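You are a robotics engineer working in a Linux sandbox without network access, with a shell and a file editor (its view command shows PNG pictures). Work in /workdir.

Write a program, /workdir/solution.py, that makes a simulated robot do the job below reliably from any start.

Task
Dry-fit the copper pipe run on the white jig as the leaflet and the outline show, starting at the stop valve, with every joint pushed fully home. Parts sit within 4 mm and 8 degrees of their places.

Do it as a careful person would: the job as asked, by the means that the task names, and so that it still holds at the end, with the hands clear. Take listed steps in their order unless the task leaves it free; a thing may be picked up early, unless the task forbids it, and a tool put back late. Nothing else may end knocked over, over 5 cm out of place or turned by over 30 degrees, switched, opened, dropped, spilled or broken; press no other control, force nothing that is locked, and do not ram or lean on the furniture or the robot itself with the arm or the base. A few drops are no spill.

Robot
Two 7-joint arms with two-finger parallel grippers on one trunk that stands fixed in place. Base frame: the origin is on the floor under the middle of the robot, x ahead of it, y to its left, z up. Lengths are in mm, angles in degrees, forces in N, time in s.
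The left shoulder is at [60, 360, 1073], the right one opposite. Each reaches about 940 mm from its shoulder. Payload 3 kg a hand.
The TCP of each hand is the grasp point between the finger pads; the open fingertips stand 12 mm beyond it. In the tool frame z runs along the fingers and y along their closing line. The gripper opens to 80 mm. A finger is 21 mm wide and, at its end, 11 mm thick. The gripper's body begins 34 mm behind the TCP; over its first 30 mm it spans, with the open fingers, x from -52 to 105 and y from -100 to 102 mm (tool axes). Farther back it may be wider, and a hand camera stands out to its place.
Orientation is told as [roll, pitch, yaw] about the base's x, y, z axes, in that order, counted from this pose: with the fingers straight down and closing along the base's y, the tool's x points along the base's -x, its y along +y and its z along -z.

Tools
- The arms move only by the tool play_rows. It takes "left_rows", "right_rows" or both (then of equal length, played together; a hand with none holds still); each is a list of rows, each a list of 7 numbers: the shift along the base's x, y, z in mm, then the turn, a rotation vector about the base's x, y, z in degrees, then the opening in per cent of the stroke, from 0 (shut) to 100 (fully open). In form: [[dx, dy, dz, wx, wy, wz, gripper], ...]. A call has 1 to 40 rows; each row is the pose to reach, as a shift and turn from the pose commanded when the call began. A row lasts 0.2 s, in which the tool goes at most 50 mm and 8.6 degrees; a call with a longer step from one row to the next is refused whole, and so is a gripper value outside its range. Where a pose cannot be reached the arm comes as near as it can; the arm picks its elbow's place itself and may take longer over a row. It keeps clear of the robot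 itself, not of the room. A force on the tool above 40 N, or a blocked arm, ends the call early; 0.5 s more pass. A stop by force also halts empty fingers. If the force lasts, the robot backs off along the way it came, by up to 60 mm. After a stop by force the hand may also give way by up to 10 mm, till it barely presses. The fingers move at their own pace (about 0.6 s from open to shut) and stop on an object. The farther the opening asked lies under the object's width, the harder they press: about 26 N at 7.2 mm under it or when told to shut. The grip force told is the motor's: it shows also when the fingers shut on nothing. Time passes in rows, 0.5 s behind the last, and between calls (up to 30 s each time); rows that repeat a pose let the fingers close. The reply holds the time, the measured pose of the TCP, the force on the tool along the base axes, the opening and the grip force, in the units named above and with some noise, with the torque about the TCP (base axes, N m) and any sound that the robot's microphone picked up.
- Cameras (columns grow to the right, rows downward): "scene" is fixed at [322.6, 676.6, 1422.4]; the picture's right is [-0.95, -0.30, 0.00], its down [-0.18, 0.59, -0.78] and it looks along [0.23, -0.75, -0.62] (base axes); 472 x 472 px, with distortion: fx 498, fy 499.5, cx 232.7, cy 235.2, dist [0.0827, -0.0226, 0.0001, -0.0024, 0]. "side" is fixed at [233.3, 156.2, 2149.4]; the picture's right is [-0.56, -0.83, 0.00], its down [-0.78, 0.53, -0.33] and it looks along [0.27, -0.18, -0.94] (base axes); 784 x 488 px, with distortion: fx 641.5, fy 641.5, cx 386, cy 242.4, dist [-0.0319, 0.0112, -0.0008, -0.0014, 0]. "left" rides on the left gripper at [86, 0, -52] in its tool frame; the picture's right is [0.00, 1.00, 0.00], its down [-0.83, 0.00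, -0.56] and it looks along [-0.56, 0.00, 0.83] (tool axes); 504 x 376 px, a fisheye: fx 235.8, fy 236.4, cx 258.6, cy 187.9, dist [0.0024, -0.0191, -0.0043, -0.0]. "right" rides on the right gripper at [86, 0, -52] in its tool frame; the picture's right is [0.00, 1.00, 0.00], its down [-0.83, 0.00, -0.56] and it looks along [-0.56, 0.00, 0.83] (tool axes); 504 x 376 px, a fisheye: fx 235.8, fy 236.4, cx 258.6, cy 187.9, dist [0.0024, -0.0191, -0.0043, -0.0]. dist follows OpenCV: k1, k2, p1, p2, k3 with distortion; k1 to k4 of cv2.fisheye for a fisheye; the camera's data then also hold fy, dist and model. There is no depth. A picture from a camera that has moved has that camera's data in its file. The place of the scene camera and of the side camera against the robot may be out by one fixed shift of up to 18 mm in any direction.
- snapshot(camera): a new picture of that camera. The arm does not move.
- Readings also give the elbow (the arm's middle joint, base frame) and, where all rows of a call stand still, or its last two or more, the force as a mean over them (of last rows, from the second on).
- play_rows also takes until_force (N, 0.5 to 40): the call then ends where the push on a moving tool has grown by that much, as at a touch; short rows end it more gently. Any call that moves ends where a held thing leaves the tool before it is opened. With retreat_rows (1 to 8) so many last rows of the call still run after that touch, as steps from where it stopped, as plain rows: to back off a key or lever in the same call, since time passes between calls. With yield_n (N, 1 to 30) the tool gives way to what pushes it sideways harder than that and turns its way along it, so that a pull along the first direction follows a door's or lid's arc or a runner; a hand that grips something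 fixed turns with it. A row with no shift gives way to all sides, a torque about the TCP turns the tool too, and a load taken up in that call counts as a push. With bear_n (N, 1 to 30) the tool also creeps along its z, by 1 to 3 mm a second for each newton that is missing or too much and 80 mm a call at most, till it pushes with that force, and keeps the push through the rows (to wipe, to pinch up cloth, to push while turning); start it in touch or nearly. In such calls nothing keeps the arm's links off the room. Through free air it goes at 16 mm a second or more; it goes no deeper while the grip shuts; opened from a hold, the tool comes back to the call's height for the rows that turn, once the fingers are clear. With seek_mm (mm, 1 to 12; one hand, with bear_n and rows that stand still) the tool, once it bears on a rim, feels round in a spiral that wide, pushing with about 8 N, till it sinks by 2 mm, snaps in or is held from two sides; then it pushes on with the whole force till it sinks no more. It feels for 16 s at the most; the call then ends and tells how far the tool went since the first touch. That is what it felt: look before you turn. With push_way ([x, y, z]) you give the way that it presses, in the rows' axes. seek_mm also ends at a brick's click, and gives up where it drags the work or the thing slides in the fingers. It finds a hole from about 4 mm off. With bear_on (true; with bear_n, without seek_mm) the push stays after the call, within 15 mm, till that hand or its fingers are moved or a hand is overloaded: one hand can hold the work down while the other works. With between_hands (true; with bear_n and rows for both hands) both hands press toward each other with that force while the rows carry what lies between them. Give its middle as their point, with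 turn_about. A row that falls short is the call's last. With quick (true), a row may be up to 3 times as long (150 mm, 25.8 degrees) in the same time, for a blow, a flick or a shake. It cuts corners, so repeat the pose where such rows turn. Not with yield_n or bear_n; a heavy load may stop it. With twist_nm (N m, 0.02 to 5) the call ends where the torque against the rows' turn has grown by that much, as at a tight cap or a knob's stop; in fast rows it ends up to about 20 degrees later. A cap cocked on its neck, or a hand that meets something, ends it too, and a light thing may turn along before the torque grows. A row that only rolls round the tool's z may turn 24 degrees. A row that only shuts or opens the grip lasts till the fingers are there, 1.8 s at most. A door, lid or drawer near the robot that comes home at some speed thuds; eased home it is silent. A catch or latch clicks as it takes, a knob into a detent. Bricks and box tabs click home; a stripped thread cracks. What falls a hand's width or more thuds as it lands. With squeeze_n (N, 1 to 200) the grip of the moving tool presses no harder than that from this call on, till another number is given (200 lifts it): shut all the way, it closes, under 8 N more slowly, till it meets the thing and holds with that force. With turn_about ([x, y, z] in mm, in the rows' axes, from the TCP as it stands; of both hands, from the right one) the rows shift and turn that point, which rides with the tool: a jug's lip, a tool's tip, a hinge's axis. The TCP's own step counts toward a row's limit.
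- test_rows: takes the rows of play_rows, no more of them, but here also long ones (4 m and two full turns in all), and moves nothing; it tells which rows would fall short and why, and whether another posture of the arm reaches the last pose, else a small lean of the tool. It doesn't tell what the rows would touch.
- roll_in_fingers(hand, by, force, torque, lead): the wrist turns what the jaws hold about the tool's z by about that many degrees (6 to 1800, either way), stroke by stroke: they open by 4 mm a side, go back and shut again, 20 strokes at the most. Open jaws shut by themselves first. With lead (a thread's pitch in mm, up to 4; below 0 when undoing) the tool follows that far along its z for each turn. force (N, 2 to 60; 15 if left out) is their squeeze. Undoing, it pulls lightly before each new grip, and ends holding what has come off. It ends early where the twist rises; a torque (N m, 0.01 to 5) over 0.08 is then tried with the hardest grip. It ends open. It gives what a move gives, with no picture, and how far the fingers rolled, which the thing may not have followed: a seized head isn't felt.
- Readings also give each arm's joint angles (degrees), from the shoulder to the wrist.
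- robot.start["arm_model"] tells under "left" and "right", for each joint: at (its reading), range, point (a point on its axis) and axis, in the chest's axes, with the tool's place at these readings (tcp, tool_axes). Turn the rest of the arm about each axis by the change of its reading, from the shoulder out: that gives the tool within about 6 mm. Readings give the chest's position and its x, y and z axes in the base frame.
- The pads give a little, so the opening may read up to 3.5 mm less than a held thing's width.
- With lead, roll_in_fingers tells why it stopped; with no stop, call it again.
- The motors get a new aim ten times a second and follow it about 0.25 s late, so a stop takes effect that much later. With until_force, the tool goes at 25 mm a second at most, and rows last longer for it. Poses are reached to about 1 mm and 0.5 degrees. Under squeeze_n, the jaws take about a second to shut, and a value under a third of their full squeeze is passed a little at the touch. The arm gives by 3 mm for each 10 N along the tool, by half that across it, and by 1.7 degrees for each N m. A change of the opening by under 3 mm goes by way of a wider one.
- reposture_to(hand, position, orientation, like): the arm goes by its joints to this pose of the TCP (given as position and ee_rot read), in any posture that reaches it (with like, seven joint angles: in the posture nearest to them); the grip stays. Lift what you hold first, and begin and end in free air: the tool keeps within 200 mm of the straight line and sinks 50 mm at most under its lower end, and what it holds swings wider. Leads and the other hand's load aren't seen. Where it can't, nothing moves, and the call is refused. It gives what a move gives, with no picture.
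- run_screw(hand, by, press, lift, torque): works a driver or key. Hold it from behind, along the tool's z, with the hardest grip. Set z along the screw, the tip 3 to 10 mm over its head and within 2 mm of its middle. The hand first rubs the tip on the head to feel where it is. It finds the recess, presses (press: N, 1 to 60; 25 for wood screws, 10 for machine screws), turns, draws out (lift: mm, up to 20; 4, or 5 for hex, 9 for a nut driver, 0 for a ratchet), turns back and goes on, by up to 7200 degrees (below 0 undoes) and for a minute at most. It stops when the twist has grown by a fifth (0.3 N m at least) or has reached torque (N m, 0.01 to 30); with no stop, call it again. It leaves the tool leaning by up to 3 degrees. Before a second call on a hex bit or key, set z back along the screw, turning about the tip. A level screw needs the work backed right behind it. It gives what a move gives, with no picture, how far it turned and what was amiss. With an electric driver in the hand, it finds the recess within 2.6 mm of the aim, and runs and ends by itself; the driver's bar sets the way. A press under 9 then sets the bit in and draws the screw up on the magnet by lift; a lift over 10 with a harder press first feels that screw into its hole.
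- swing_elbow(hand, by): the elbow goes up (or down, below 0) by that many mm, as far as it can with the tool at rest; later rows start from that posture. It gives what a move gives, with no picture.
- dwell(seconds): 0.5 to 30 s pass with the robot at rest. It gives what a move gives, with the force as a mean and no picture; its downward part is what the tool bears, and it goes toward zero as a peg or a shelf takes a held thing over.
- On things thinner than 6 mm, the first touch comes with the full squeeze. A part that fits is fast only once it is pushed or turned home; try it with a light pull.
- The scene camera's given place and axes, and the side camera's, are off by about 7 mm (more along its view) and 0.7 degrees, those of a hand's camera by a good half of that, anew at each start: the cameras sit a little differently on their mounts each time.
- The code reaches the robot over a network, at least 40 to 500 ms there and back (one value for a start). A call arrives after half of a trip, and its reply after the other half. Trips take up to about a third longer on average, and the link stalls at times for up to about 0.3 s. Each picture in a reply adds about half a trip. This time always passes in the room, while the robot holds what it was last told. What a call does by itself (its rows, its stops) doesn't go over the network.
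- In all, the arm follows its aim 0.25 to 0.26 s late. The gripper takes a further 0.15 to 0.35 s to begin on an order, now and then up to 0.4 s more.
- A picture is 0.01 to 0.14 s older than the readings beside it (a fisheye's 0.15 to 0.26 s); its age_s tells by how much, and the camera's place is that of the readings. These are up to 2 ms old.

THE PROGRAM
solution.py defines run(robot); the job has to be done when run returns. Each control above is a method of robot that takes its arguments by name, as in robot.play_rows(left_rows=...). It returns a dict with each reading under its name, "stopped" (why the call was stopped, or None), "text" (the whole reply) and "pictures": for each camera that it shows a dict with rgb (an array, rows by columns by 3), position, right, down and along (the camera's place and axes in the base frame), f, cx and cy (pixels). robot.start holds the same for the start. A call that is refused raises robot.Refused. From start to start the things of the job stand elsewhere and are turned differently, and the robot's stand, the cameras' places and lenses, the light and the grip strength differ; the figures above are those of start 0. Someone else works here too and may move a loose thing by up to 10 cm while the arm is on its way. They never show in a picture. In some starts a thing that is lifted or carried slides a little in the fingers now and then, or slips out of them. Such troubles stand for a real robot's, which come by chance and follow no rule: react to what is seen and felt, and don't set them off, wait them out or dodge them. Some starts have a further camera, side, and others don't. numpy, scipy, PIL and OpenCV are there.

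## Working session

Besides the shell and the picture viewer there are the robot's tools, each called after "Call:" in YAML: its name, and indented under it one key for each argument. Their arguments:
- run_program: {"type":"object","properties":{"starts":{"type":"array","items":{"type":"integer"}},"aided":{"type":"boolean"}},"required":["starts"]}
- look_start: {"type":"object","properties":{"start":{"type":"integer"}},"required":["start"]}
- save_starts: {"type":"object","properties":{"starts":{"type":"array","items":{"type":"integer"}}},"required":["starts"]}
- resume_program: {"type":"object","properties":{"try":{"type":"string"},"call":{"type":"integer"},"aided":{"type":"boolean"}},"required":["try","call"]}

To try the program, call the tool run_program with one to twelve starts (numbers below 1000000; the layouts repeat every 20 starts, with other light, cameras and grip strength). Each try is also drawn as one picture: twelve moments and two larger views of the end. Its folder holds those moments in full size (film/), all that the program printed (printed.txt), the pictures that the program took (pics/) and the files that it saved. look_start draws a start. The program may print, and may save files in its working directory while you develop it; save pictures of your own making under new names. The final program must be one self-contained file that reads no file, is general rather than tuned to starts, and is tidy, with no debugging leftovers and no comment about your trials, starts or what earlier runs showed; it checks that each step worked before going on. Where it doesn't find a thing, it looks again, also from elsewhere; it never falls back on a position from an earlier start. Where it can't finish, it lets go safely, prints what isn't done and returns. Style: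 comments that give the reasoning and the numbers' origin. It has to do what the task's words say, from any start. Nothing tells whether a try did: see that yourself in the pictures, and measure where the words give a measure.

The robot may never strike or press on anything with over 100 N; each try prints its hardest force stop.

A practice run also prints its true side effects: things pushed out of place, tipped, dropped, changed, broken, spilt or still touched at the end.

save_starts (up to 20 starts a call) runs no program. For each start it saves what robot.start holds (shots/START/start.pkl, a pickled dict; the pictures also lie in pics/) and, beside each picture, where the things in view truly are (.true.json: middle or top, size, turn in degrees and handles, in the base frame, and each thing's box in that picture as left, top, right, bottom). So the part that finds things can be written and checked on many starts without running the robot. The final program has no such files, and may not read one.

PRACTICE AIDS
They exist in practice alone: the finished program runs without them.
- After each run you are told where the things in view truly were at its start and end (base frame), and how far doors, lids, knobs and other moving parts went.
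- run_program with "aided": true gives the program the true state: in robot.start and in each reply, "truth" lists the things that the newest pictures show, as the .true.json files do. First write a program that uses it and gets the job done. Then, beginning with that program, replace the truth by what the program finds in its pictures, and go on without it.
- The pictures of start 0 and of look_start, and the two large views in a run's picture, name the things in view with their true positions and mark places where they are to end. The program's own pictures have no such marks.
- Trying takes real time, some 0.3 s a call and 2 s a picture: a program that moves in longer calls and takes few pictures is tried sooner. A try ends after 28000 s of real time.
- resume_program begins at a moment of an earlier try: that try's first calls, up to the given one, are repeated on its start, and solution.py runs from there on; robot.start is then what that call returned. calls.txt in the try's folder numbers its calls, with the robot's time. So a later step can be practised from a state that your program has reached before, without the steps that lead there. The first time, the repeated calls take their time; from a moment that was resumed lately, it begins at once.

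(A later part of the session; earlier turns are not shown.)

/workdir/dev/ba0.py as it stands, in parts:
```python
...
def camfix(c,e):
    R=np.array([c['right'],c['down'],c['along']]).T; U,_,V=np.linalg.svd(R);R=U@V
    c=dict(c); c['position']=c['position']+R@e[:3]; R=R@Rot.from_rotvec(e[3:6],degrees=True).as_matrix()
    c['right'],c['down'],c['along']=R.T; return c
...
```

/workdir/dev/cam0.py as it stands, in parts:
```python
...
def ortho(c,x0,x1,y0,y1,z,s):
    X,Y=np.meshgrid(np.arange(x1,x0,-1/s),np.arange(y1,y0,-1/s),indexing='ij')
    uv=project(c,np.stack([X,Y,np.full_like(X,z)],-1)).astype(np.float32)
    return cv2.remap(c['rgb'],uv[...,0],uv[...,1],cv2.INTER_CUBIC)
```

```bash
cd /workdir; ls; ls dev runs; cat pr.sh; grep -a "PROBE" runs/010_start0/printed.txt | cut -c1-250
```

```text
dev
pics
pr.sh
runs
shots
solution.py
start0
truth_tab.py
v
dev:
ba0.py
ba1.py
base0.py
cam0.py
e2.py
e3.py
e4.py
e5.py
e6.py
lay.pkl
lay.py
ov1.py
x0.pkl

runs:
002_start1
003_start0
004_start0
005_start10
006_start10
007_start10
008_start10
009_start10
010_start0
#!/bin/bash
d=$(ls -d runs/${1:-}* | tail -1); grep -v "^left_\|^right_\|^chest\|^time\|joints allow" $d/printed.txt | sed 's/ {}//; s/ None//; s/ right t/ R/; s/ left t/ L/; s/, / /g' | cut -c1-${2:-200}
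PROBE right [0.0, 0.0, 0.0] [559.3, -433.9, 899.2] dir [-0.   -1.    0.01] d): the force on the tool change {} [-16.9, 8.6, 8.4, 136.5, -2.7, 34.9, -6.3]
PROBE right [-14.999999999999998, 0.0, 0.0] [560.0, -452.7, 900.2] dir [ 0.   -0.97  0.26] d): the force on the tool change {} [-5.1, 8.9, -2.9, 136.2, -25.1, 35.4, 12.5]
PROBE right [0.0, 0.0, -89.99999999999999] [559.7, -485.4, 899.4] dir [-1.   -0.    0.01] d): the force on the tool change {} [-20.8, 10.1, 6.6, 134.3, -2.5, 35.8, 77.6]
PROBE right [0.0, -9.99999999999999, -89.99999999999999] [559.2, -497.3, 899.1] dir [-0.98  0.    0.18] d): the force on the tool change {} [-16.4, 9.9, 2.4, 135.1, -18.5, 33.7, 91.4]
PROBE right [0.0, -19.99999999999999, -89.99999999999999] [559.3, -507.3, 899.7] dir [-0.94  0.    0.35] d): the force on the tool change {} [-6.4, 10.4, -6.9, 134.7, -33.5, 34.8, 104.7]
PROBE right [-7.6307402124300605, -12.952539642222357, -59.132522209325636] [561.0, -475.9, 900.2] dir [-0.84 -0.48  0.26] d): the force on the tool change {} [-7.6, 9.5, -3.0, 135.3, -25.8, 35.2, 70.9]
PROBE right [0.0, 0.0, -45.00000000000001] [560.1, -448.4, 899.1] dir [-0.71 -0.7   0.01] d): the force on the tool change {} [-17.3, 9.1, 7.2, 135.8, -2.6, 35.2, 37.2]
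PROBE left [0.0, 0.0, 0.0] [619.6, 480.2, 751.9] dir [0. 0. 1.] ): the force on the tool changed {} [-22.1, 37.1, 8.9, 119.4, -13.1, 24.4, -3.0]
PROBE left [0.0, -19.99999999999999, 0.0] [620.9, 480.3, 754.9] dir [ 0.34 -0.    0.94] ): the force on the tool passed  {} [-26.0, 38.1, 6.7, 127.6, -36.3, -4.9, 15.5]
PROBE left [0.0, -29.999999999999993, 0.0] [619.7, 479.8, 755.8] dir [ 0.5  -0.    0.87] ): the force on the tool changed {} [-24.0, 40.3, 7.3, 132.8, -13.6, -21.7, -5.9]
PROBE left [0.0, -45.00000000000001, 0.0] [620.4, 480.2, 772.2] dir [ 0.7  -0.    0.71] ): the force on the tool changed {} [-91.5, 81.9, 62.8, 124.8, -145.4, 32.3, 66.5]
PROBE left [0.0, 30.000000000000018, 0.0] [620.5, 478.9, 755.8] dir [-0.5   0.    0.87] ): the force on the tool changed {} [-6.2, 48.3, -5.0, 92.4, -1.6, 69.1, -9.5]
PROBE left [0.0, 45.00000000000003, 0.0] [620.7, 480.9, 755.8] dir [-0.71 -0.    0.71] ): the force on the tool changed {} [-2.2, 60.4, -10.6, 72.3, 1.3, 92.2, -11.6]
PROBE left [0.0, 59.999999999999986, 0.0] [620.3, 480.3, 762.3] dir [-0.86  0.    0.5 ] ): the force on the tool changed {} [-4.7, 80.0, -10.1, 38.2, -0.5, 121.1, -12.2]
PROBE left [14.999999999999998, 0.0, 0.0] [620.5, 480.2, 759.8] dir [-0.   -0.26  0.97] ): the force on the tool changed {} [6.1, 36.9, -16.1, 120.9, -14.1, 22.3, 6.2]
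PROBE left [25.0, 0.0, 0.0] [619.8, 479.7, 764.1] dir [-0.   -0.42  0.91] ): the force on the tool changed {} [15.3, 38.3, -23.8, 120.6, -26.1, 24.2, 20.4]
PROBE left [40.0, 0.0, 0.0] [620.5, 479.8, 778.2] dir [ 0.   -0.64  0.77] ): the force on the tool changed {} [27.8, 41.5, -33.3, 119.2, -38.2, 30.9, 35.6]
```

```bash
cd /workdir; cat dev/base0.py; cat dev/e6.py; cat dev/cam0.py
```

```text
import numpy as np, pickle, cv2
from scipy.spatial.transform import Rotation as Rot
R0=np.diag([-1.,1,-1])
def ori(r,p,y): return Rot.from_euler('xyz',[r,p,y],degrees=True).as_matrix()@R0
class B:
    def __init__(s,robot):
        s.robot=robot; s.r=robot.start; s.pics=[]; s.g={h:min(100,s.r[h+'_width']/.8) for h in('left','right')}
        s.cmd={h:s.pose(h) for h in ('left','right')}
    def pose(s,h): return np.array(s.r[h+'_position']),ori(*s.r[h+'_ee_rot'])
    def show(s,h,tag=''):
        r=s.r; print(tag,h,'t',r['time'],r['stopped'],r[h+'_position'],r[h+'_ee_rot'],'F',r[h+'_force'],'T',r[h+'_ft_torque'],'w',r[h+'_width'],r[h+'_finger_force'],
            {k:v for k,v in r.items() if k not in('text','pictures','truth','stopped','time') and not k.startswith(('left','right','chest'))})
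    def move(s,h,p,R=None,g=None,step=35,still=2,tag='',**kw):
        p0,Ra=s.cmd[h]
        if R is None: R=Ra
        if np.shape(R)==(3,): R=ori(*R)
        if g is not None: s.g[h]=g
        d=np.array(p,float)-p0; w=Rot.from_matrix(R@Ra.T).as_rotvec(degrees=True)
        n=int(max(1,np.ceil(np.linalg.norm(d)/step),np.ceil(np.linalg.norm(w)/7.5)))
        rows=[[*(d*k/n),*(w*k/n),s.g[h]] for k in list(range(1,n+1))+[n]*still]
        s.r=s.robot.play_rows(**{h+'_rows':[[float(v) for v in x] for x in rows]},**kw)
        s.cmd[h]=(np.array(p,float),R) if not s.r['stopped'] else s.pose(h)
        s.show(h,tag+str(np.round(p,1)))
        return s.r
    def snap(s,h,tag=''):
        r=s.robot.snapshot(camera=h); s.pics.append(dict(pic=r['pictures'][h],cam=h,tag=tag,r={k:v for k,v in s.r.items() if k not in('pictures','arm_model')},truth=r.get('truth')))
        pickle.dump(s.pics,open('pics.pkl','wb'))
        return r
    def look(s,h,target,e,dist,tag=''):
        R=ori(*e); c=np.array(target)-R@np.array([-.5627,0,.8266])*dist
        s.move(h,c-R@np.array([86,0,-52.]),R); s.snap(h,tag)
    def servo(s,h,p,R=None,tol=.35,n=4,**kw):
        if R is None: R=s.cmd[h][1]
        if np.shape(R)==(3,): R=ori(*R)
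        p=np.array(p,float); s.move(h,p,R,**kw)
        for k in range(n):
            q,Q=s.pose(h); e=p-q
            if np.linalg.norm(e)<tol or s.r['stopped']: break
            s.move(h,s.cmd[h][0]+e*.7,R,still=2,tag='  fix')
    def grip(s,h,g,**kw): s.move(h,s.cmd[h][0],g=g,still=4,**kw)
    def truth(s,cam='scene'):
        r=s.snap(cam)
        for t in r.get('truth',[]):
            if t['centre'][1]>-200 and 'leaf' not in t['name']: print('   T',t['name'],t['centre'],t['yaw'],t['tilt'],t['foot_top_z'])
def run(robot):
    b=B(robot)
    quiet=b.show
    def rep(h,p,e,like=None):
        b.r=robot.reposture_to(hand=h,position=p,orientation=e,**({'like':like} if like else {})); b.cmd[h]=(np.array(p,float),ori(*e))
    def probe(h,p,e,d,like,n=110):
        b.show=lambda *a:None
        rep(h,p,e,like); r=b.move(h,np.array(p)+np.array(d)*n,step=n/38,still=0,until_force=6)
        R=ori(*r[h+'_ee_rot']); u=R.T@d; extra={k:v for k,v in r.items() if 'lean' in k}
        print('PROBE',h,e,r[h+'_position'],'dir',u.round(2),(r['stopped'] or '')[28:60],extra,r[h+'_joint angles'])
        b.move(h,p)
    def E(R): return [float(v) for v in Rot.from_matrix(R@R0.T).as_euler('xyz',degrees=True)]
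    def tilt(yaw,ax,a): return E(Rot.from_euler(ax,a,degrees=True).as_matrix()@ori(0,0,yaw))
    b.g['right']=50;b.g['left']=50
    h='right'; b.move(h,[560,-330,950],[0,0,0])
    for yaw,a,y in ((0,0,-390),(0,-15,-400),(-90,0,-430),(-90,-10,-430),(-90,-20,-430),(-60,-15,-410),(-45,0,-400)):
        probe(h,[560,y,900],tilt(yaw,'x',a),[0,-1,0],[-15,10,20,130,-5,45,-yaw],n=95)
    rep(h,[450,-300,1050],[0,0,0],[0,-20,10,150,0,50,0])
    h='left'; b.move(h,[600,480,1000],[0,0,0])
    for ax,a in (('y',0),('y',-20),('y',-30),('y',-45),('y',30),('y',45),('y',60),('x',15),('x',25),('x',40),('x',-25),('x',-40)):
        probe(h,[620,480,840],tilt(0,ax,a),[0,0,-1],[-10,20,0,125,0,40,10],n=100)
    b.show=quiet
    rep('left',[560,100,950],[0,0,0],[25,10,0,125,0,45,25])
    rep('right',[520,-170,930],tilt(90,'x',40)); b.snap('right')
    rep('left',[560,100,950],[0,0,-90]); b.snap('right')
    rep('left',[560,100,950],[0,0,-180]); b.snap('right')
    rep('right',[450,-300,1050],[0,0,0],[0,-20,10,150,0,50,0])
    rep('left',[560,130,950],[0,0,0],[25,10,0,125,0,45,25])
    b.show=lambda *a:None
    for t,e,d in [([650,130,752],[0,25,0],230),([650,130,752],[0,0,0],260),([650,130,752],[0,15,-45],240),([650,130,752],[0,15,-90],240),([650,130,752],[0,15,-135],240),([650,130,752],[0,15,-45],300),([620,130,752],[0,15,40],240),([620,130,752],[0,15,80],240),([650,100,752],[-25,10,0],240),([650,130,752],[20,10,0],240)]:
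        b.look('left',t,e,d,'cal0'); b.r=robot.dwell(seconds=1.5); b.snap('left','cal1')
import numpy as np, cv2
def project(c,P):
    P=np.asarray(P,float); R=np.array([c['right'],c['down'],c['along']]); q=(P-c['position'])@R.T
    d=c['dist']
    if c['model']=='fisheye':
        r=np.hypot(q[...,0],q[...,1])+1e-9; t=np.arctan2(r,q[...,2]); t2=t*t
        td=t*(1+t2*(d[0]+t2*(d[1]+t2*(d[2]+t2*d[3])))); x=td*q[...,0]/r; y=td*q[...,1]/r
    else:
        a=q[...,0]/q[...,2]; b=q[...,1]/q[...,2]; r2=a*a+b*b; k=1+r2*(d[0]+r2*(d[1]+r2*d[4]))
        x=a*k+2*d[2]*a*b+d[3]*(r2+2*a*a); y=b*k+d[2]*(r2+2*b*b)+2*d[3]*a*b
    return np.stack([c['f']*x+c['cx'],c['fy']*y+c['cy']],-1)
def ortho(c,x0,x1,y0,y1,z,s):
    X,Y=np.meshgrid(np.arange(x1,x0,-1/s),np.arange(y1,y0,-1/s),indexing='ij')
    uv=project(c,np.stack([X,Y,np.full_like(X,z)],-1)).astype(np.float32)
    return cv2.remap(c['rgb'],uv[...,0],uv[...,1],cv2.INTER_CUBIC)
```

```bash
cd /workdir; cat dev/ba0.py; cat dev/lay.py; cat truth_tab.py
```

```text
import sys;sys.path.insert(0,'dev')
from cam0 import *
import pickle
from scipy.spatial.transform import Rotation as Rot
from scipy.optimize import least_squares
from scipy.ndimage import map_coordinates
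P=pickle.load(open('runs/004_start0/pics.pkl','rb'))
O=np.array([(12,85),(12,34),(16,34),(16,-34),(12,-34),(12,-90),(16,-90),(16,-108),(34,-108),(34,-112),(70,-112),(70,-108),(88,-108),(88,-90),(92,-90),(92,-14),(88,-14),(88,13),(120,13),(120,-14),(116,-14),(116,-90),(120,-90),(120,-140),(70,-140),(70,-136),(34,-136),(34,-140),(16,-140),(16,-158),(12,-158),(12,-194),(16,-194),(16,-244),(-34,-244),(-34,-240),(-70,-240),(-70,-244),(-118,-244),(-118,-212),(-70,-212),(-70,-216),(-34,-216),(-34,-212),(-16,-212),(-16,-194),(-12,-194),(-12,-158),(-16,-158),(-16,-90),(-12,-90),(-12,-34),(-16,-34),(-16,-16),(-34,-16),(-34,-12),(-110,-12),(-110,-16),(-137,-16),(-137,16),(-110,16),(-110,12),(-34,12),(-34,16),(-16,16),(-16,34),(-12,34),(-12,85)],float)
clips=np.array([(0,41),(0,-83),(0,-187),(-103,0),(63,-124),(104,-21),(-63,-228)])
pts=[];nr=[];sid=[];segs=[]
for a,b in zip(O[:-1],O[1:]):
    L=np.linalg.norm(b-a)
    if L<10: continue
    t=(b-a)/L; n=np.abs(t[::-1]); k=0
    for s in np.arange(3,L-2.9,2.5):
        p=a+t*s
        if np.min(np.linalg.norm(clips-p,axis=1))<22: continue
        pts.append([*p,0]);nr.append([*n,0]);sid.append(len(segs));k+=1
    if k: segs.append((a,b,n))
pts=np.array(pts);nr=np.array(nr);sid=np.array(sid)
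def camfix(c,e):
    R=np.array([c['right'],c['down'],c['along']]).T; U,_,V=np.linalg.svd(R);R=U@V
    c=dict(c); c['position']=c['position']+R@e[:3]; R=R@Rot.from_rotvec(e[3:6],degrees=True).as_matrix()
    c['right'],c['down'],c['along']=R.T; return c
def world(j,p): return p@Rot.from_euler('z',j[3],degrees=True).as_matrix().T+j[:3]
def measure(c,j,p,n,rng):
    g=c['rgb'].astype(float).mean(2)
    uv=project(c,world(j,p)); t=np.cross(n,[0,0,1]); tv=project(c,world(j,p+t*.5))-uv; tv/=np.linalg.norm(tv,axis=1)[:,None]; nv=tv[:,::-1]*[1,-1]
    s=np.arange(-rng-3,rng+3.01,.25)
    pr=np.mean([map_coordinates(g,((uv+k*tv)[:,None]+nv[:,None]*s[None,:,None]).transpose(2,0,1)[::-1],order=3,mode='nearest') for k in(-1,0,1)],0)
    side=np.minimum(pr[:,:-24],pr[:,24:]);hi=np.maximum(pr[:,:-24],pr[:,24:]); resp=(np.minimum(pr[:,2:-22],pr[:,22:-2])-pr[:,12:-12])/hi
    r2=((pr[:,4:-20]+pr[:,20:-4])/2-pr[:,12:-12])/hi
    k=resp.argmax(1); ii=np.arange(len(k)); ok=(resp[ii,k]>.08)&(side[ii,k]>.8*hi[ii,k])&(side[ii,k]>70)
    k=np.array([max(0,a-3)+r[max(0,a-3):a+4].argmax() for a,r in zip(k,r2)]); ok&=(k>0)&(k<resp.shape[1]-1); k=k.clip(1,resp.shape[1]-2)
    a,b,cc=r2[ii,k-1],r2[ii,k],r2[ii,k+1]; off=s[12:-12][k]+.25*np.clip(.5*(a-cc)/(a-2*b+cc-1e-9),-1,1)
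    ok&=(uv[:,0]>8)&(uv[:,0]<496)&(uv[:,1]>8)&(uv[:,1]<368)
    return ok,uv+nv*off[:,None],nv
def solve(ids,j0,free_model,percam=False,intr=False):
    x=np.r_[j0,np.zeros(12),np.zeros(len(segs)),np.zeros(8),np.zeros(6*len(ids))]
    def cam(x,k,i):
        h=int(P[i]['cam']=='right'); c=camfix(P[i]['pic'],x[4+6*h:10+6*h]); o=16+len(segs)
        c['f']=c['f']+x[o+4*h];c['fy']=c['fy']+x[o+4*h+1];c['cx']=c['cx']+x[o+4*h+2];c['cy']=c['cy']+x[o+4*h+3]
        return camfix(c,x[o+8+6*k:o+14+6*k])
    free=np.r_[np.ones(16),np.full(len(segs),free_model),np.full(8,intr),np.full(6*len(ids),percam)].astype(bool)
    sig=np.r_[np.full(4,1e3),np.tile([4,4,4,.5,.5,.5],2),np.full(len(segs),1.),np.full(8,3),np.tile([.5,.5,.5,.1,.1,.1],len(ids))]
    x00=x.copy()
    for rng in (8,6,4,2,1.5,1.5):
        p=pts+nr*x[16:16+len(segs)][sid,None]
        M=[measure(cam(x,k,i),x[:4],p,nr,rng) for k,i in enumerate(ids)]
        def res(y,split=False):
            z=x.copy(); z[free]=y; p=world(z[:4],pts+nr*z[16:16+len(segs)][sid,None])
            r=[((project(cam(z,k,i),p[m[0]])-m[1][m[0]])*m[2][m[0]]).sum(1) for k,(i,m) in enumerate(zip(ids,M))]
            return r if split else np.r_[np.concatenate(r),.3*((z-x00)/sig)[free]]
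        o=least_squares(res,x[free],loss='cauchy',f_scale=max(.3,rng/4),max_nfev=8); x[free]=o.x
    r=res(o.x,True); np.set_printoptions(precision=2,suppress=True,linewidth=200)
    print('jig',x[:4],'L',x[4:10],'R',x[10:16],'intr',x[16+len(segs):24+len(segs)]); print([(len(a),round(float(np.median(abs(a))*1.48),2)) for a in r])
    return x
if __name__=='__main__':
    L=list(range(10));R=list(range(16,25))
    solve(L,[657,161,752,0],0); solve(R,[657,161,752,0],0)
    x=solve(L+R,[657,161,752,0],1)
    for (a,b,n),d in zip(segs,x[16:]): print(a,b,round(a@n+d,2),end=' | ')
    print()
    x=solve(L+R,[657,161,752,0],1,intr=True)
    pickle.dump(x,open('dev/x0.pkl','wb'))
import sys;sys.path.insert(0,'dev')
from cam0 import *
import pickle,json,glob
from PIL import Image
clips=[(0,39,0),(0,-84,0),(0,-187,0),(-104,0,1),(64,-123,1),(103,-19,0),(-64,-226,1)]
def tmpl(yaw,s):
    n=int(300*s); g=np.arange(n,-n-1,-1)/s; X,Y=np.meshgrid(g,g,indexing='ij'); a=np.radians(yaw)
    x=np.cos(a)*X+np.sin(a)*Y; y=-np.sin(a)*X+np.cos(a)*Y
    T=np.zeros(X.shape,np.float32)
    for cx,cy,o in clips:
        T[(abs(x-cx)<(4 if o else 16))&(abs(y-cy)<(16 if o else 4))]=1
    return cv2.GaussianBlur(T,(0,0),1)
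out={};ims=[]
for i in range(20):
    d=pickle.load(open(f'shots/{i}/start.pkl','rb'))
    T={}
    for f in glob.glob(f'shots/{i}/pics/*.true.json'):
        for t in json.load(open(f))['things']: T[(t['name'],tuple(t['centre']))]=t
    Pp=np.array([t['centre'] for t in T.values() if 'pipe' in t['name'] and 'leaf' not in t['name']]);Pp=Pp[np.argsort(Pp[:,1])]
    ky=-np.degrees(np.arctan2(Pp[-1,0]-Pp[0,0],Pp[-1,1]-Pp[0,1])); k=Pp.mean(0)[:2]-88*np.array([np.cos(np.radians(ky)),np.sin(np.radians(ky))])
    res=[]
    for cam in('left','scene'):
        s=.5; o=ortho(d['pictures'][cam],150,1150,-400,600,756,s).astype(np.float32).min(2)
        cl=cv2.morphologyEx(o,cv2.MORPH_CLOSE,np.ones((13,13))); bh=(cl-o)/(cl+20)*(cl>.6*np.percentile(cl,90))
        best=(-1,)
        for yaw in range(-14,15):
            r=cv2.matchTemplate(bh,tmpl(yaw,s),cv2.TM_CCOEFF_NORMED); _,m,_,l=cv2.minMaxLoc(r)
            if m>best[0]: best=(round(m,2),1150-(l[1]+150)/s,600-(l[0]+150)/s,yaw)
        res.append(best)
    j=max(res); a=np.radians(ky); rel=np.array([[np.cos(a),np.sin(a)],[-np.sin(a),np.cos(a)]])@(np.array(j[1:3])-k)
    0 and print(i,res,'kit',k.round(),round(ky,1),'rel',rel.round())
    out[i]=dict(jig=j[1:],kit=(*k,ky),things=list(T.values()))
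    jx=12+50*round((res[0][1]-12)/50);jy=11+50*round((res[0][2]-11)/50);out[i]['jig']=(jx,jy,0);im=ortho(d['pictures']['side' if i not in (2,17) else 'right'],jx-250,jx+450,jy-800,jy+200,740,.4)[:280,:400].copy();cv2.line(im,(360,0),(360,280),(255,0,0));cv2.line(im,(0,100),(400,100),(255,0,0))
    ims.append(im)
pickle.dump(out,open('dev/lay.pkl','wb'))
Image.fromarray(np.vstack([np.hstack(ims[r*5:r*5+5]) for r in range(4)])).save('v/a.png')
import json,glob,numpy as np,pickle
for i in range(20):
    T={}
    for f in glob.glob(f'shots/{i}/pics/*.true.json'):
        for t in json.load(open(f))['things']:
            T[(t['name'],tuple(t['centre']))]=t
    b=[t for t in T.values() if 'board' in t['name']]
    d=pickle.load(open(f'shots/{i}/start.pkl','rb'))
    if not b:
        P=[t for t in T.values() if 'pipe' in t['name']]
        print('noboard',i,[(t['name'],t['centre'],t['yaw']) for t in T.values()]); continue
    b=b[0]
    print('==',i,b['centre'],b['yaw'],len(T),list(d['pictures']),d['left_position'],d['right_position'],d['chest position'])
    a=np.radians(b['yaw']+90);R=np.array([[np.cos(a),np.sin(a)],[-np.sin(a),np.cos(a)]])
    s=''
    for t in sorted(T.values(),key=lambda t:(('pipe' not in t['name']),t['name'] if 'pipe' not in t['name'] else '',-t['centre'][1])):
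        if t is b: continue
        p=R@(np.array(t['centre'][:2])-b['centre'][:2])
        n=t['name'].replace('copper ','').replace('beaded ','')
        s+=f"{n[:7]}({p[0]:.0f},{p[1]:.0f},{t['centre'][2]-b['centre'][2]:.0f};{t['yaw']-b['yaw']:.0f},{t['tilt']}) "
    print(s)
```

View /workdir/start0/pics/000_scene.png

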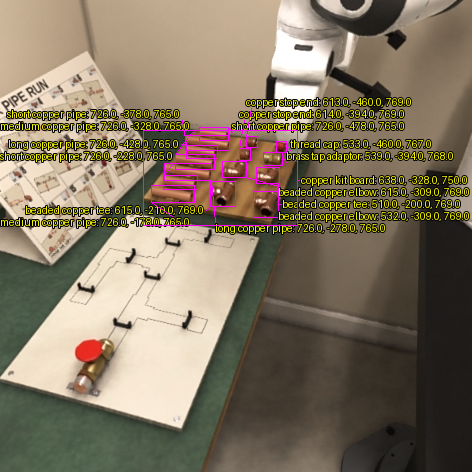

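```bash
cd /workdir; python -c "
import pickle,numpy as np
from PIL import Image
P=pickle.load(open('runs/004_start0/pics.pkl','rb'))
ids=[0,4,10,16,25,27,29,31,33]
ims=[P[i]['pic']['rgb'] for i in ids]
Image.fromarray(np.vstack([np.hstack(ims[r*3:r*3+3]) for r in range(3)])).save('v/a.png')
d=pickle.load(open('shots/0/start.pkl','rb'))
print(d.keys()); print(d['arm_model']); print({k:v for k,v in d['pictures']['left'].items() if k!='rgb'})
L=pickle.load(open('dev/lay.pkl','rb'))
for i in L: print(i,L[i]['jig'],np.round(L[i]['kit'],1))
for t in L[0]['things']: print(t)
" | cut -c1-2600 | head -34
```

```text
dict_keys(['stopped', 'text', 'time', 'left_position', 'left_ee_rot', 'left_force', 'left_ft_torque', 'left_width', 'left_finger_force', 'left_joint angles', 'left_elbow', 'right_position', 'right_ee_rot', 'right_force', 'right_ft_torque', 'right_width', 'right_finger_force', 'right_joint angles', 'right_elbow', 'chest position', 'chest axes', 'pictures', 'arm_model'])
{'left': {'at': [-6.28, -19.18, 45.43, 131.91, 15.28, 62.66, 30.39], 'range': [[-164.0, 164.0], [-99.0, 99.0], [-164.0, 164.0], [6.0, 174.0], [-164.0, 164.0], [-33.0, 179.0], [-209.0, 119.0]], 'point': [[60.0, 360.0, 0.0], [60.0, 360.0, 0.0], [-43.2, 348.7, 298.5], [17.6, 296.2, 317.5], [332.4, 86.5, 211.8], [332.4, 86.5, 211.8], [408.4, 42.1, 104.8]], 'axis': [[0.0, 0.0, -1.0], [-0.1093, 0.994, 0.0], [0.3265, 0.0359, -0.9445], [0.5921, 0.7712, 0.234], [-0.7664, 0.4491, 0.4593], [0.5055, 0.8628, 0.0], [0.0, 0.0, 1.0]], 'slides': [False, False, False, False, False, False, False], 'tcp': [408.4, 42.0, 4.8], 'tool_axes': [[-1.0, -0.0003, 0.0], [-0.0003, 1.0, 0.0], [0.0, 0.0, -1.0]]}, 'right': {'at': [-1.01, -36.39, 4.45, 159.21, 3.14, 57.14, 0.84], 'range': [[-164.0, 164.0], [-99.0, 99.0], [-164.0, 164.0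], [6.0, 174.0], [-164.0, 164.0], [-33.0, 179.0], [-209.0, 119.0]], 'point': [[60.0, -360.0, 0.0], [60.0, -360.0, 0.0], [-127.5, -356.7, 254.4], [-61.2, -351.5, 303.2], [306.0, -341.4, 164.0], [306.0, -341.4, 164.0], [394.0, -340.1, 57.0]], 'axis': [[0.0, 0.0, 1.0], [0.0177, 0.9998, 0.0], [-0.5932, 0.0105, 0.805], [-0.0447, 0.9979, -0.046], [0.8399, 0.0127, -0.5426], [-0.0151, 0.9999, 0.0], [0.0, 0.0, -1.0]], 'slides': [False, False, False, False, False, False, False], 'tcp': [394.0, -340.1, -43.0], 'tool_axes': [[-1.0, -0.0004, 0.0], [-0.0004, 1.0, 0.0], [0.0, 0.0, -1.0]]}}
{'position': array([ 322.3,   42.3, 1128.8]), 'right': array([-9.0e-04,  1.0e+00, -1.6e-03]), 'down': array([0.8266, 0.0017, 0.5627]), 'along': array([ 5.627e-01, -8.000e-04, -8.266e-01]), 'f': 235.8, 'cx': 258.6, 'cy': 187.9, 'fy': 236.4, 'dist': array([ 0.0024, -0.0191, -0.0043, -0.    ]), 'model': 'fisheye', 'age_s': 0.256}
0 (662, 161, 0) [ 638. -328.   -0.]
1 (662, 61, 0) [ 652.5 -419.9    7.5]
2 (612, 111, 0) [ 619.3 -390.2   -1.5]
3 (562, 11, 0) [ 544.6 -456.9    5. ]
4 (512, 111, 0) [ 514.4 -349.2   -2.5]
5 (562, 161, 0) [ 565.2 -316.3    3.4]
6 (612, 161, 0) [ 585.  -324.2    0.8]
7 (512, 111, 0) [ 492.4 -357.1    5.7]
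8 (712, 61, 0) [ 681.  -393.3    1.5]
9 (612, 161, 0) [ 607.6 -335.4   -1.7]
10 (512, 61, 0) [ 4.943e+02 -4.263e+02  2.000e-01]
11 (512, 111, 0) [ 490.2 -384.4    3.4]
12 (612, 161, 0) [ 597.6 -321.9    8.6]
13 (562, 11, 0) [ 539.8 -453.4   -1.7]
14 (562, 161, 0) [ 566.  -324.8   -0.8]
15 (562, 161, 0) [ 555.3 -294.8   -0.8]
16 (712, 111, 0) [ 675.2 -375.3    1.5]
17 (612, 161, 0) [ 599.3 -310.2   -4.6]
18 (512, 161, 0) [ 499.8 -323.6    1.7]
19 (712, 161, 0) [ 703.6 -324.9   -3.3]
{'name': 'medium copper pipe', 'centre': [726.0, -328.0, 765.0], 'size': [22.0, 22.0, 96.0], 'yaw': -90.0, 'tilt': 90, 'foot_top_z': [754.0, 776.0], 'box': [105, 219, 126, 251]}
{'name': 'beaded copper tee', 'centre': [615.0, -210.0, 769.0], 'size': [66.0, 48.0, 29.0], 'yaw': -90.0, 'tilt': 0, 'foot_top_z': [754.0, 783.0], 'box': [123, 193, 155, 217]}
{'name': 'medium copper pipe', 'centre': [726.0, -178.0, 765.0], 'size': [22.0, 22.0, 96.0], 'yaw': -90.0, 'tilt': 90, 'foot_top_z': [754.0, 776.0], 'box': [156, 222, 175, 256]}
{'name': 'beaded copper tee', 'centre': [510.0, -200.0, 769.0], 'size': [66.0, 48.0, 29.0], 'yaw': -90.0, 'tilt': 0, 'foot_top_z': [754.0, 783.0], 'box': [112, 146, 148, 174]}
{'name': 'short copper pipe', 'centre': [726.0, -478.0, 765.0], 'size': [22.0, 22.0, 76.0], 'yaw': -90.0, 'tilt': 90, 'foot_top_z': [754.0, 776.0], 'box': [68, 217, 86, 243]}
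{'name': 'beaded copper elbow', 'centre': [615.0, -309.0, 769.0], 'size': [48.0, 48.0, 29.0], 'yaw': -90.0, 'tilt': 0, 'foot_top_z': [754.0, 783.0], 'box': [93, 192, 116, 215]}
{'name': 'long copper pipe', 'centre': [726.0, -428.0, 765.0], 'size': [22.0, 22.0, 116.0], 'yaw': -90.0, 'tilt': 90, 'foot_top_z': [754.0, 776.0], 'box': [77, 213, 101, 250]}
{'name': 'copper stop end', 'centre': [614.0, -394.0, 769.0], 'size': [29.0, 29.0, 25.0], 'yaw': -90.0, 'tilt': 93, 'foot_top_z': [754.0, 784.0], 'box': [74, 194, 85, 207]}
{'name': 'short copper pipe', 'centre': [726.0, -228.0, 765.0], 'size': [22.0, 22.0, 76.0], 'yaw': -90.0, 'tilt': 90, 'foot_top_z': [754.0, 776.0], 'box': [138, 223, 156, 248]}
{'name': 'beaded copper elbow', 'centre': [532.0, -309.0, 769.0], 'size': [48.0, 48.0, 29.0], 'yaw': -90.0, 'tilt': 0, 'foot_top_z': [754.0, 783.0], 'box': [80, 159, 105, 184]}
{'name': 'long copper pipe', 'centre': [726.0, -278.0, 765.0], 'size': [22.0, 22.0, 116.0], 'yaw': -90.0, 'tilt': 90, 'foot_top_z': [754.0, 776.0], 'box': [119, 216, 140, 249]}
```

View /workdir/v/a.png

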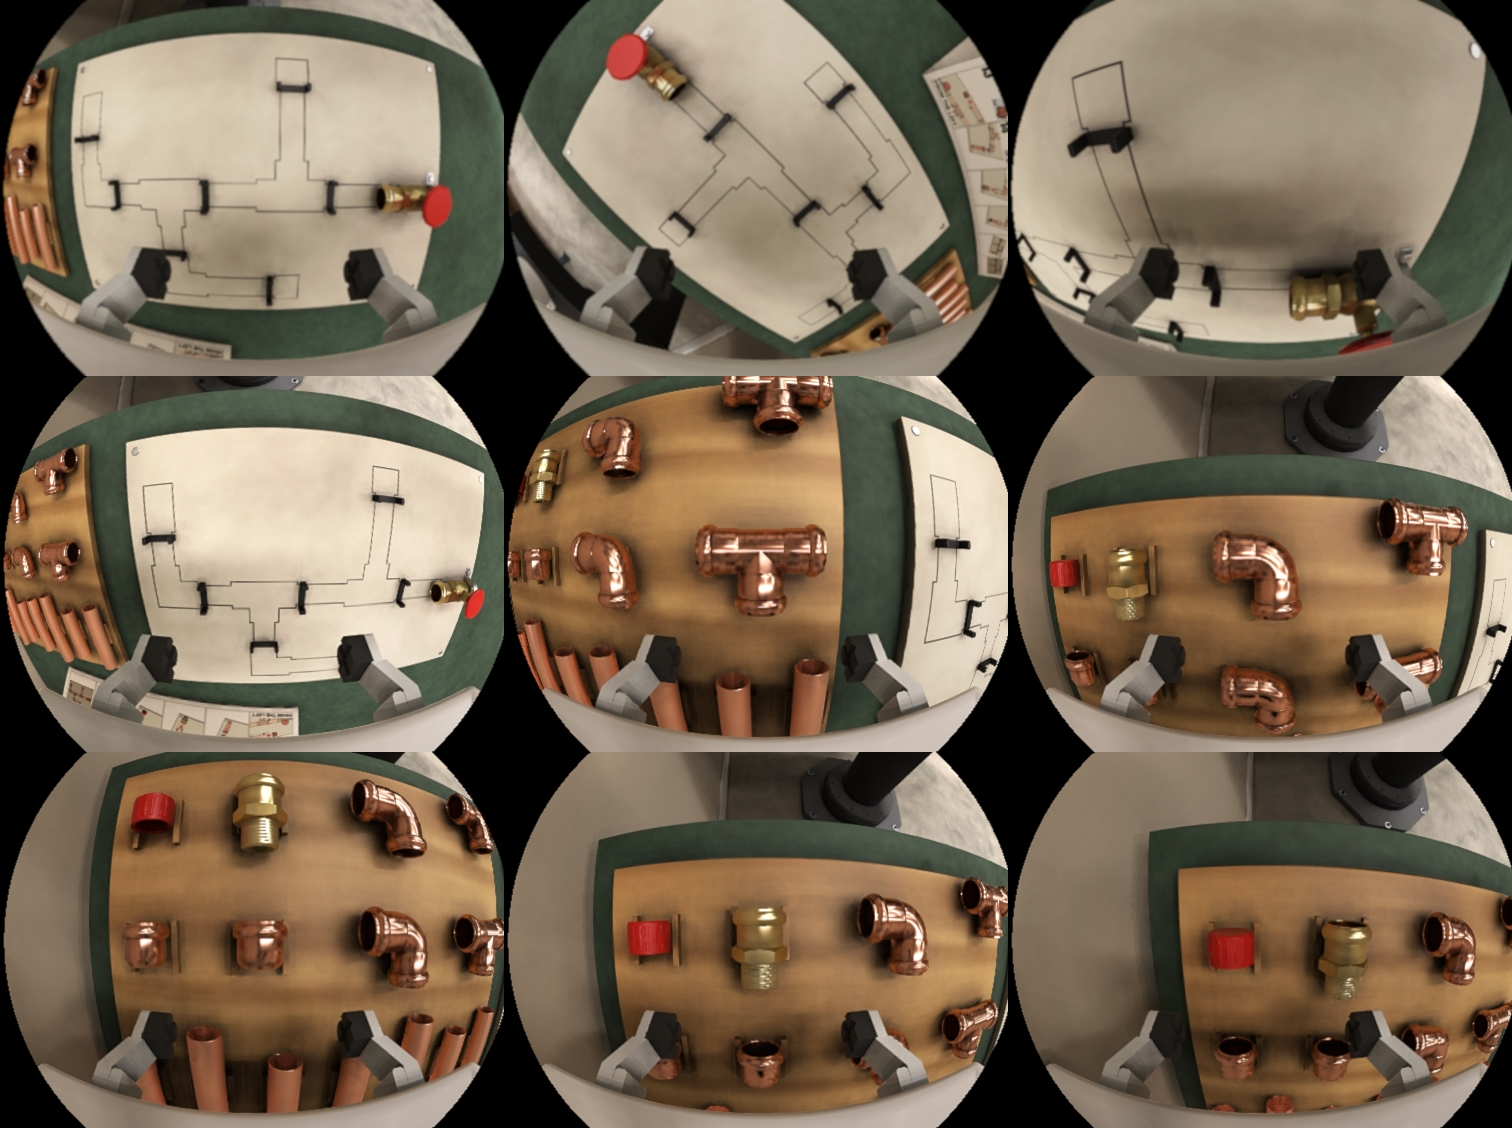

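```bash
cd /workdir; cat > dev/t1.py <<'E'
import sys;sys.path.insert(0,'dev')
from ba0 import *
from PIL import Image
x=pickle.load(open('dev/x0.pkl','rb')); o=16+len(segs)
def cam(i):
    h=int(P[i]['cam']=='right'); c=camfix(P[i]['pic'],x[4+6*h:10+6*h])
    c['f']=c['f']+x[o+4*h];c['fy']=c['fy']+x[o+4*h+1];c['cx']=c['cx']+x[o+4*h+2];c['cy']=c['cy']+x[o+4*h+3]
    return c
if __name__=='__main__':
    print(x[:16],x[o:o+8])
    ims=[]
    for i,(cx,cy) in zip((25,27,29,31,33,11),((615,-210),(532,-309),(614,-394),(539,-394),(533,-460),(662,270))):
        im=ortho(cam(i),cx-40,cx+40,cy-40,cy+40,768.5,6).copy()
        for k in range(0,480,60): im[k,::6]=(0,255,255); im[::6,k]=(0,255,255)
        ims.append(im[:480,:480])
    Image.fromarray(np.vstack([np.hstack(ims[:3]),np.hstack(ims[3:])])).save('v/a.png')
    L=pickle.load(open('dev/lay.pkl','rb'))
    for i in L:
        for t in L[i]['things']:
            if 'leaf' in t['name']: print(i,np.array(t['centre'][:2])-L[i]['jig'][:2],t['yaw'],t['size'],end=' | ');break
E
python dev/t1.py
```

```text
[ 6.62632612e+02  1.61548743e+02  7.51407153e+02 -5.87888412e-02
  1.00007606e+00  4.25424537e+00  1.30331540e+00 -1.29288278e-01
  1.19610457e-01 -1.33950497e-01  5.15838379e-01 -3.53614192e+00
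 -5.58521810e+00 -3.44074977e-01  3.70698119e-01  4.18527491e-01] [0. 0. 0. 0. 0. 0. 0. 0.]
2 [ 287. -203.] -92.0 [420.0, 193.0, 265.0] | 5 [ 288. -204.] -87.0 [420.0, 193.0, 265.0] | 6 [ 301. -171.] -89.0 [420.0, 193.0, 265.0] | 14 [ 277. -201.] -91.0 [420.0, 193.0, 265.0] | 15 [ 273. -110.] -90.0 [420.0, 193.0, 265.0] | 18 [ 281. -172.] -91.0 [420.0, 193.0, 265.0] | 
```

View /workdir/v/a.png

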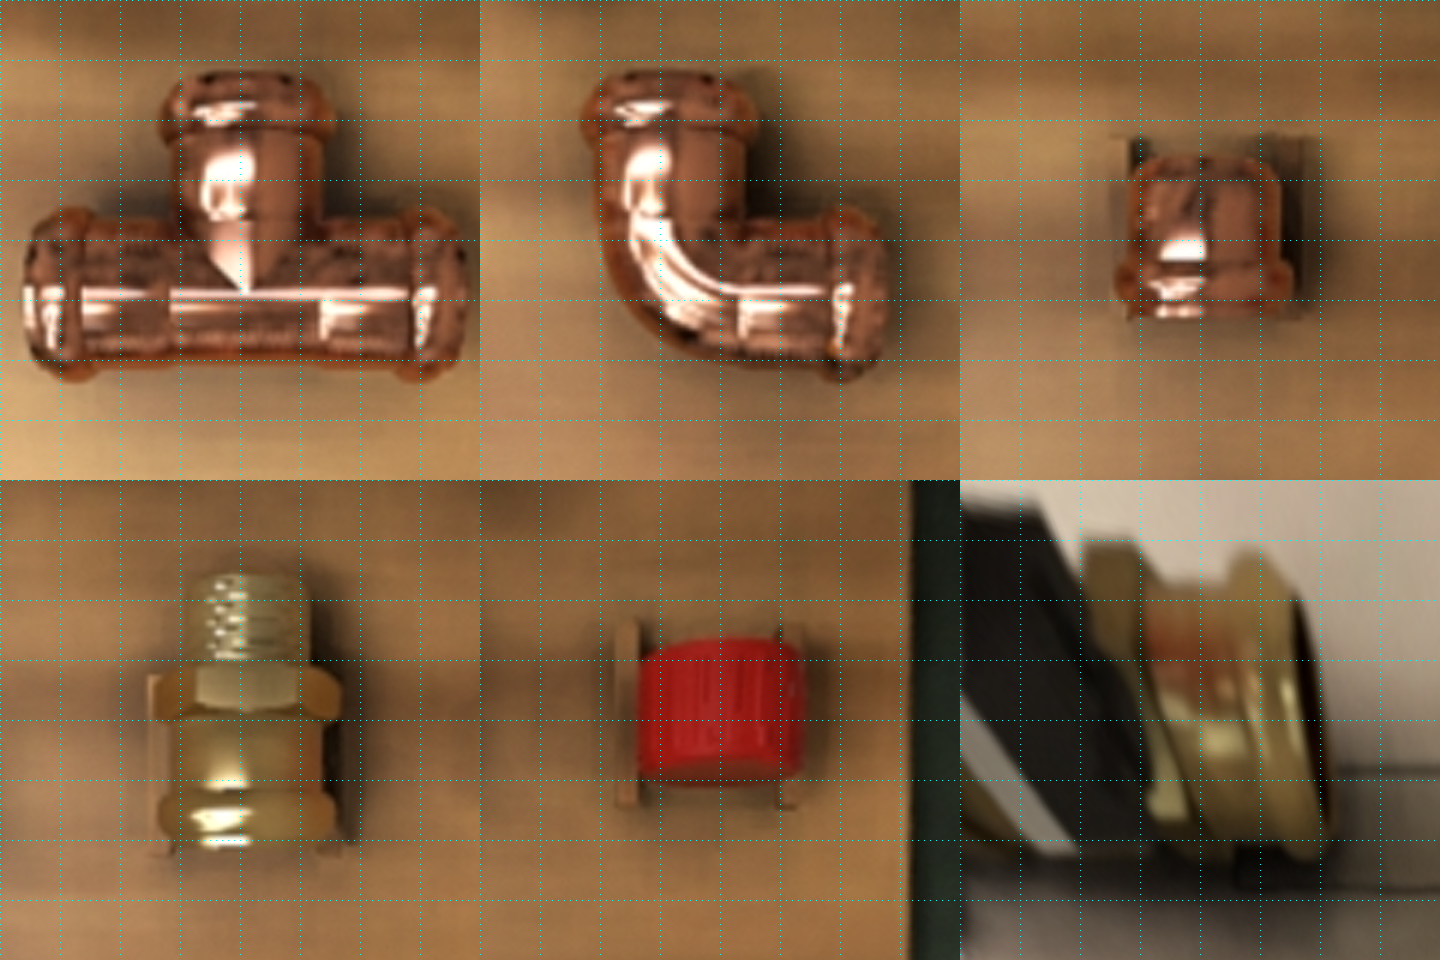

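```bash
cd /workdir; cat > dev/t2.py <<'E'
import sys;sys.path.insert(0,'dev')
from t1 import *
a=[cv2.resize(P[i]['pic']['rgb'],None,fx=1.5,fy=1.5,interpolation=cv2.INTER_CUBIC) for i in (35,36,38,39)]
Image.fromarray(np.vstack([np.hstack(a[:2]),np.hstack(a[2:])])).save('v/a.png')
ims=[cv2.resize(pickle.load(open(f'shots/{i}/start.pkl','rb'))['pictures']['scene']['rgb'],(236,236),interpolation=cv2.INTER_AREA) for i in range(18)]
Image.fromarray(np.vstack([np.hstack(ims[r*6:r*6+6]) for r in range(3)])).save('v/b.png')
E
python dev/t2.py
```

```text
(no output)
```

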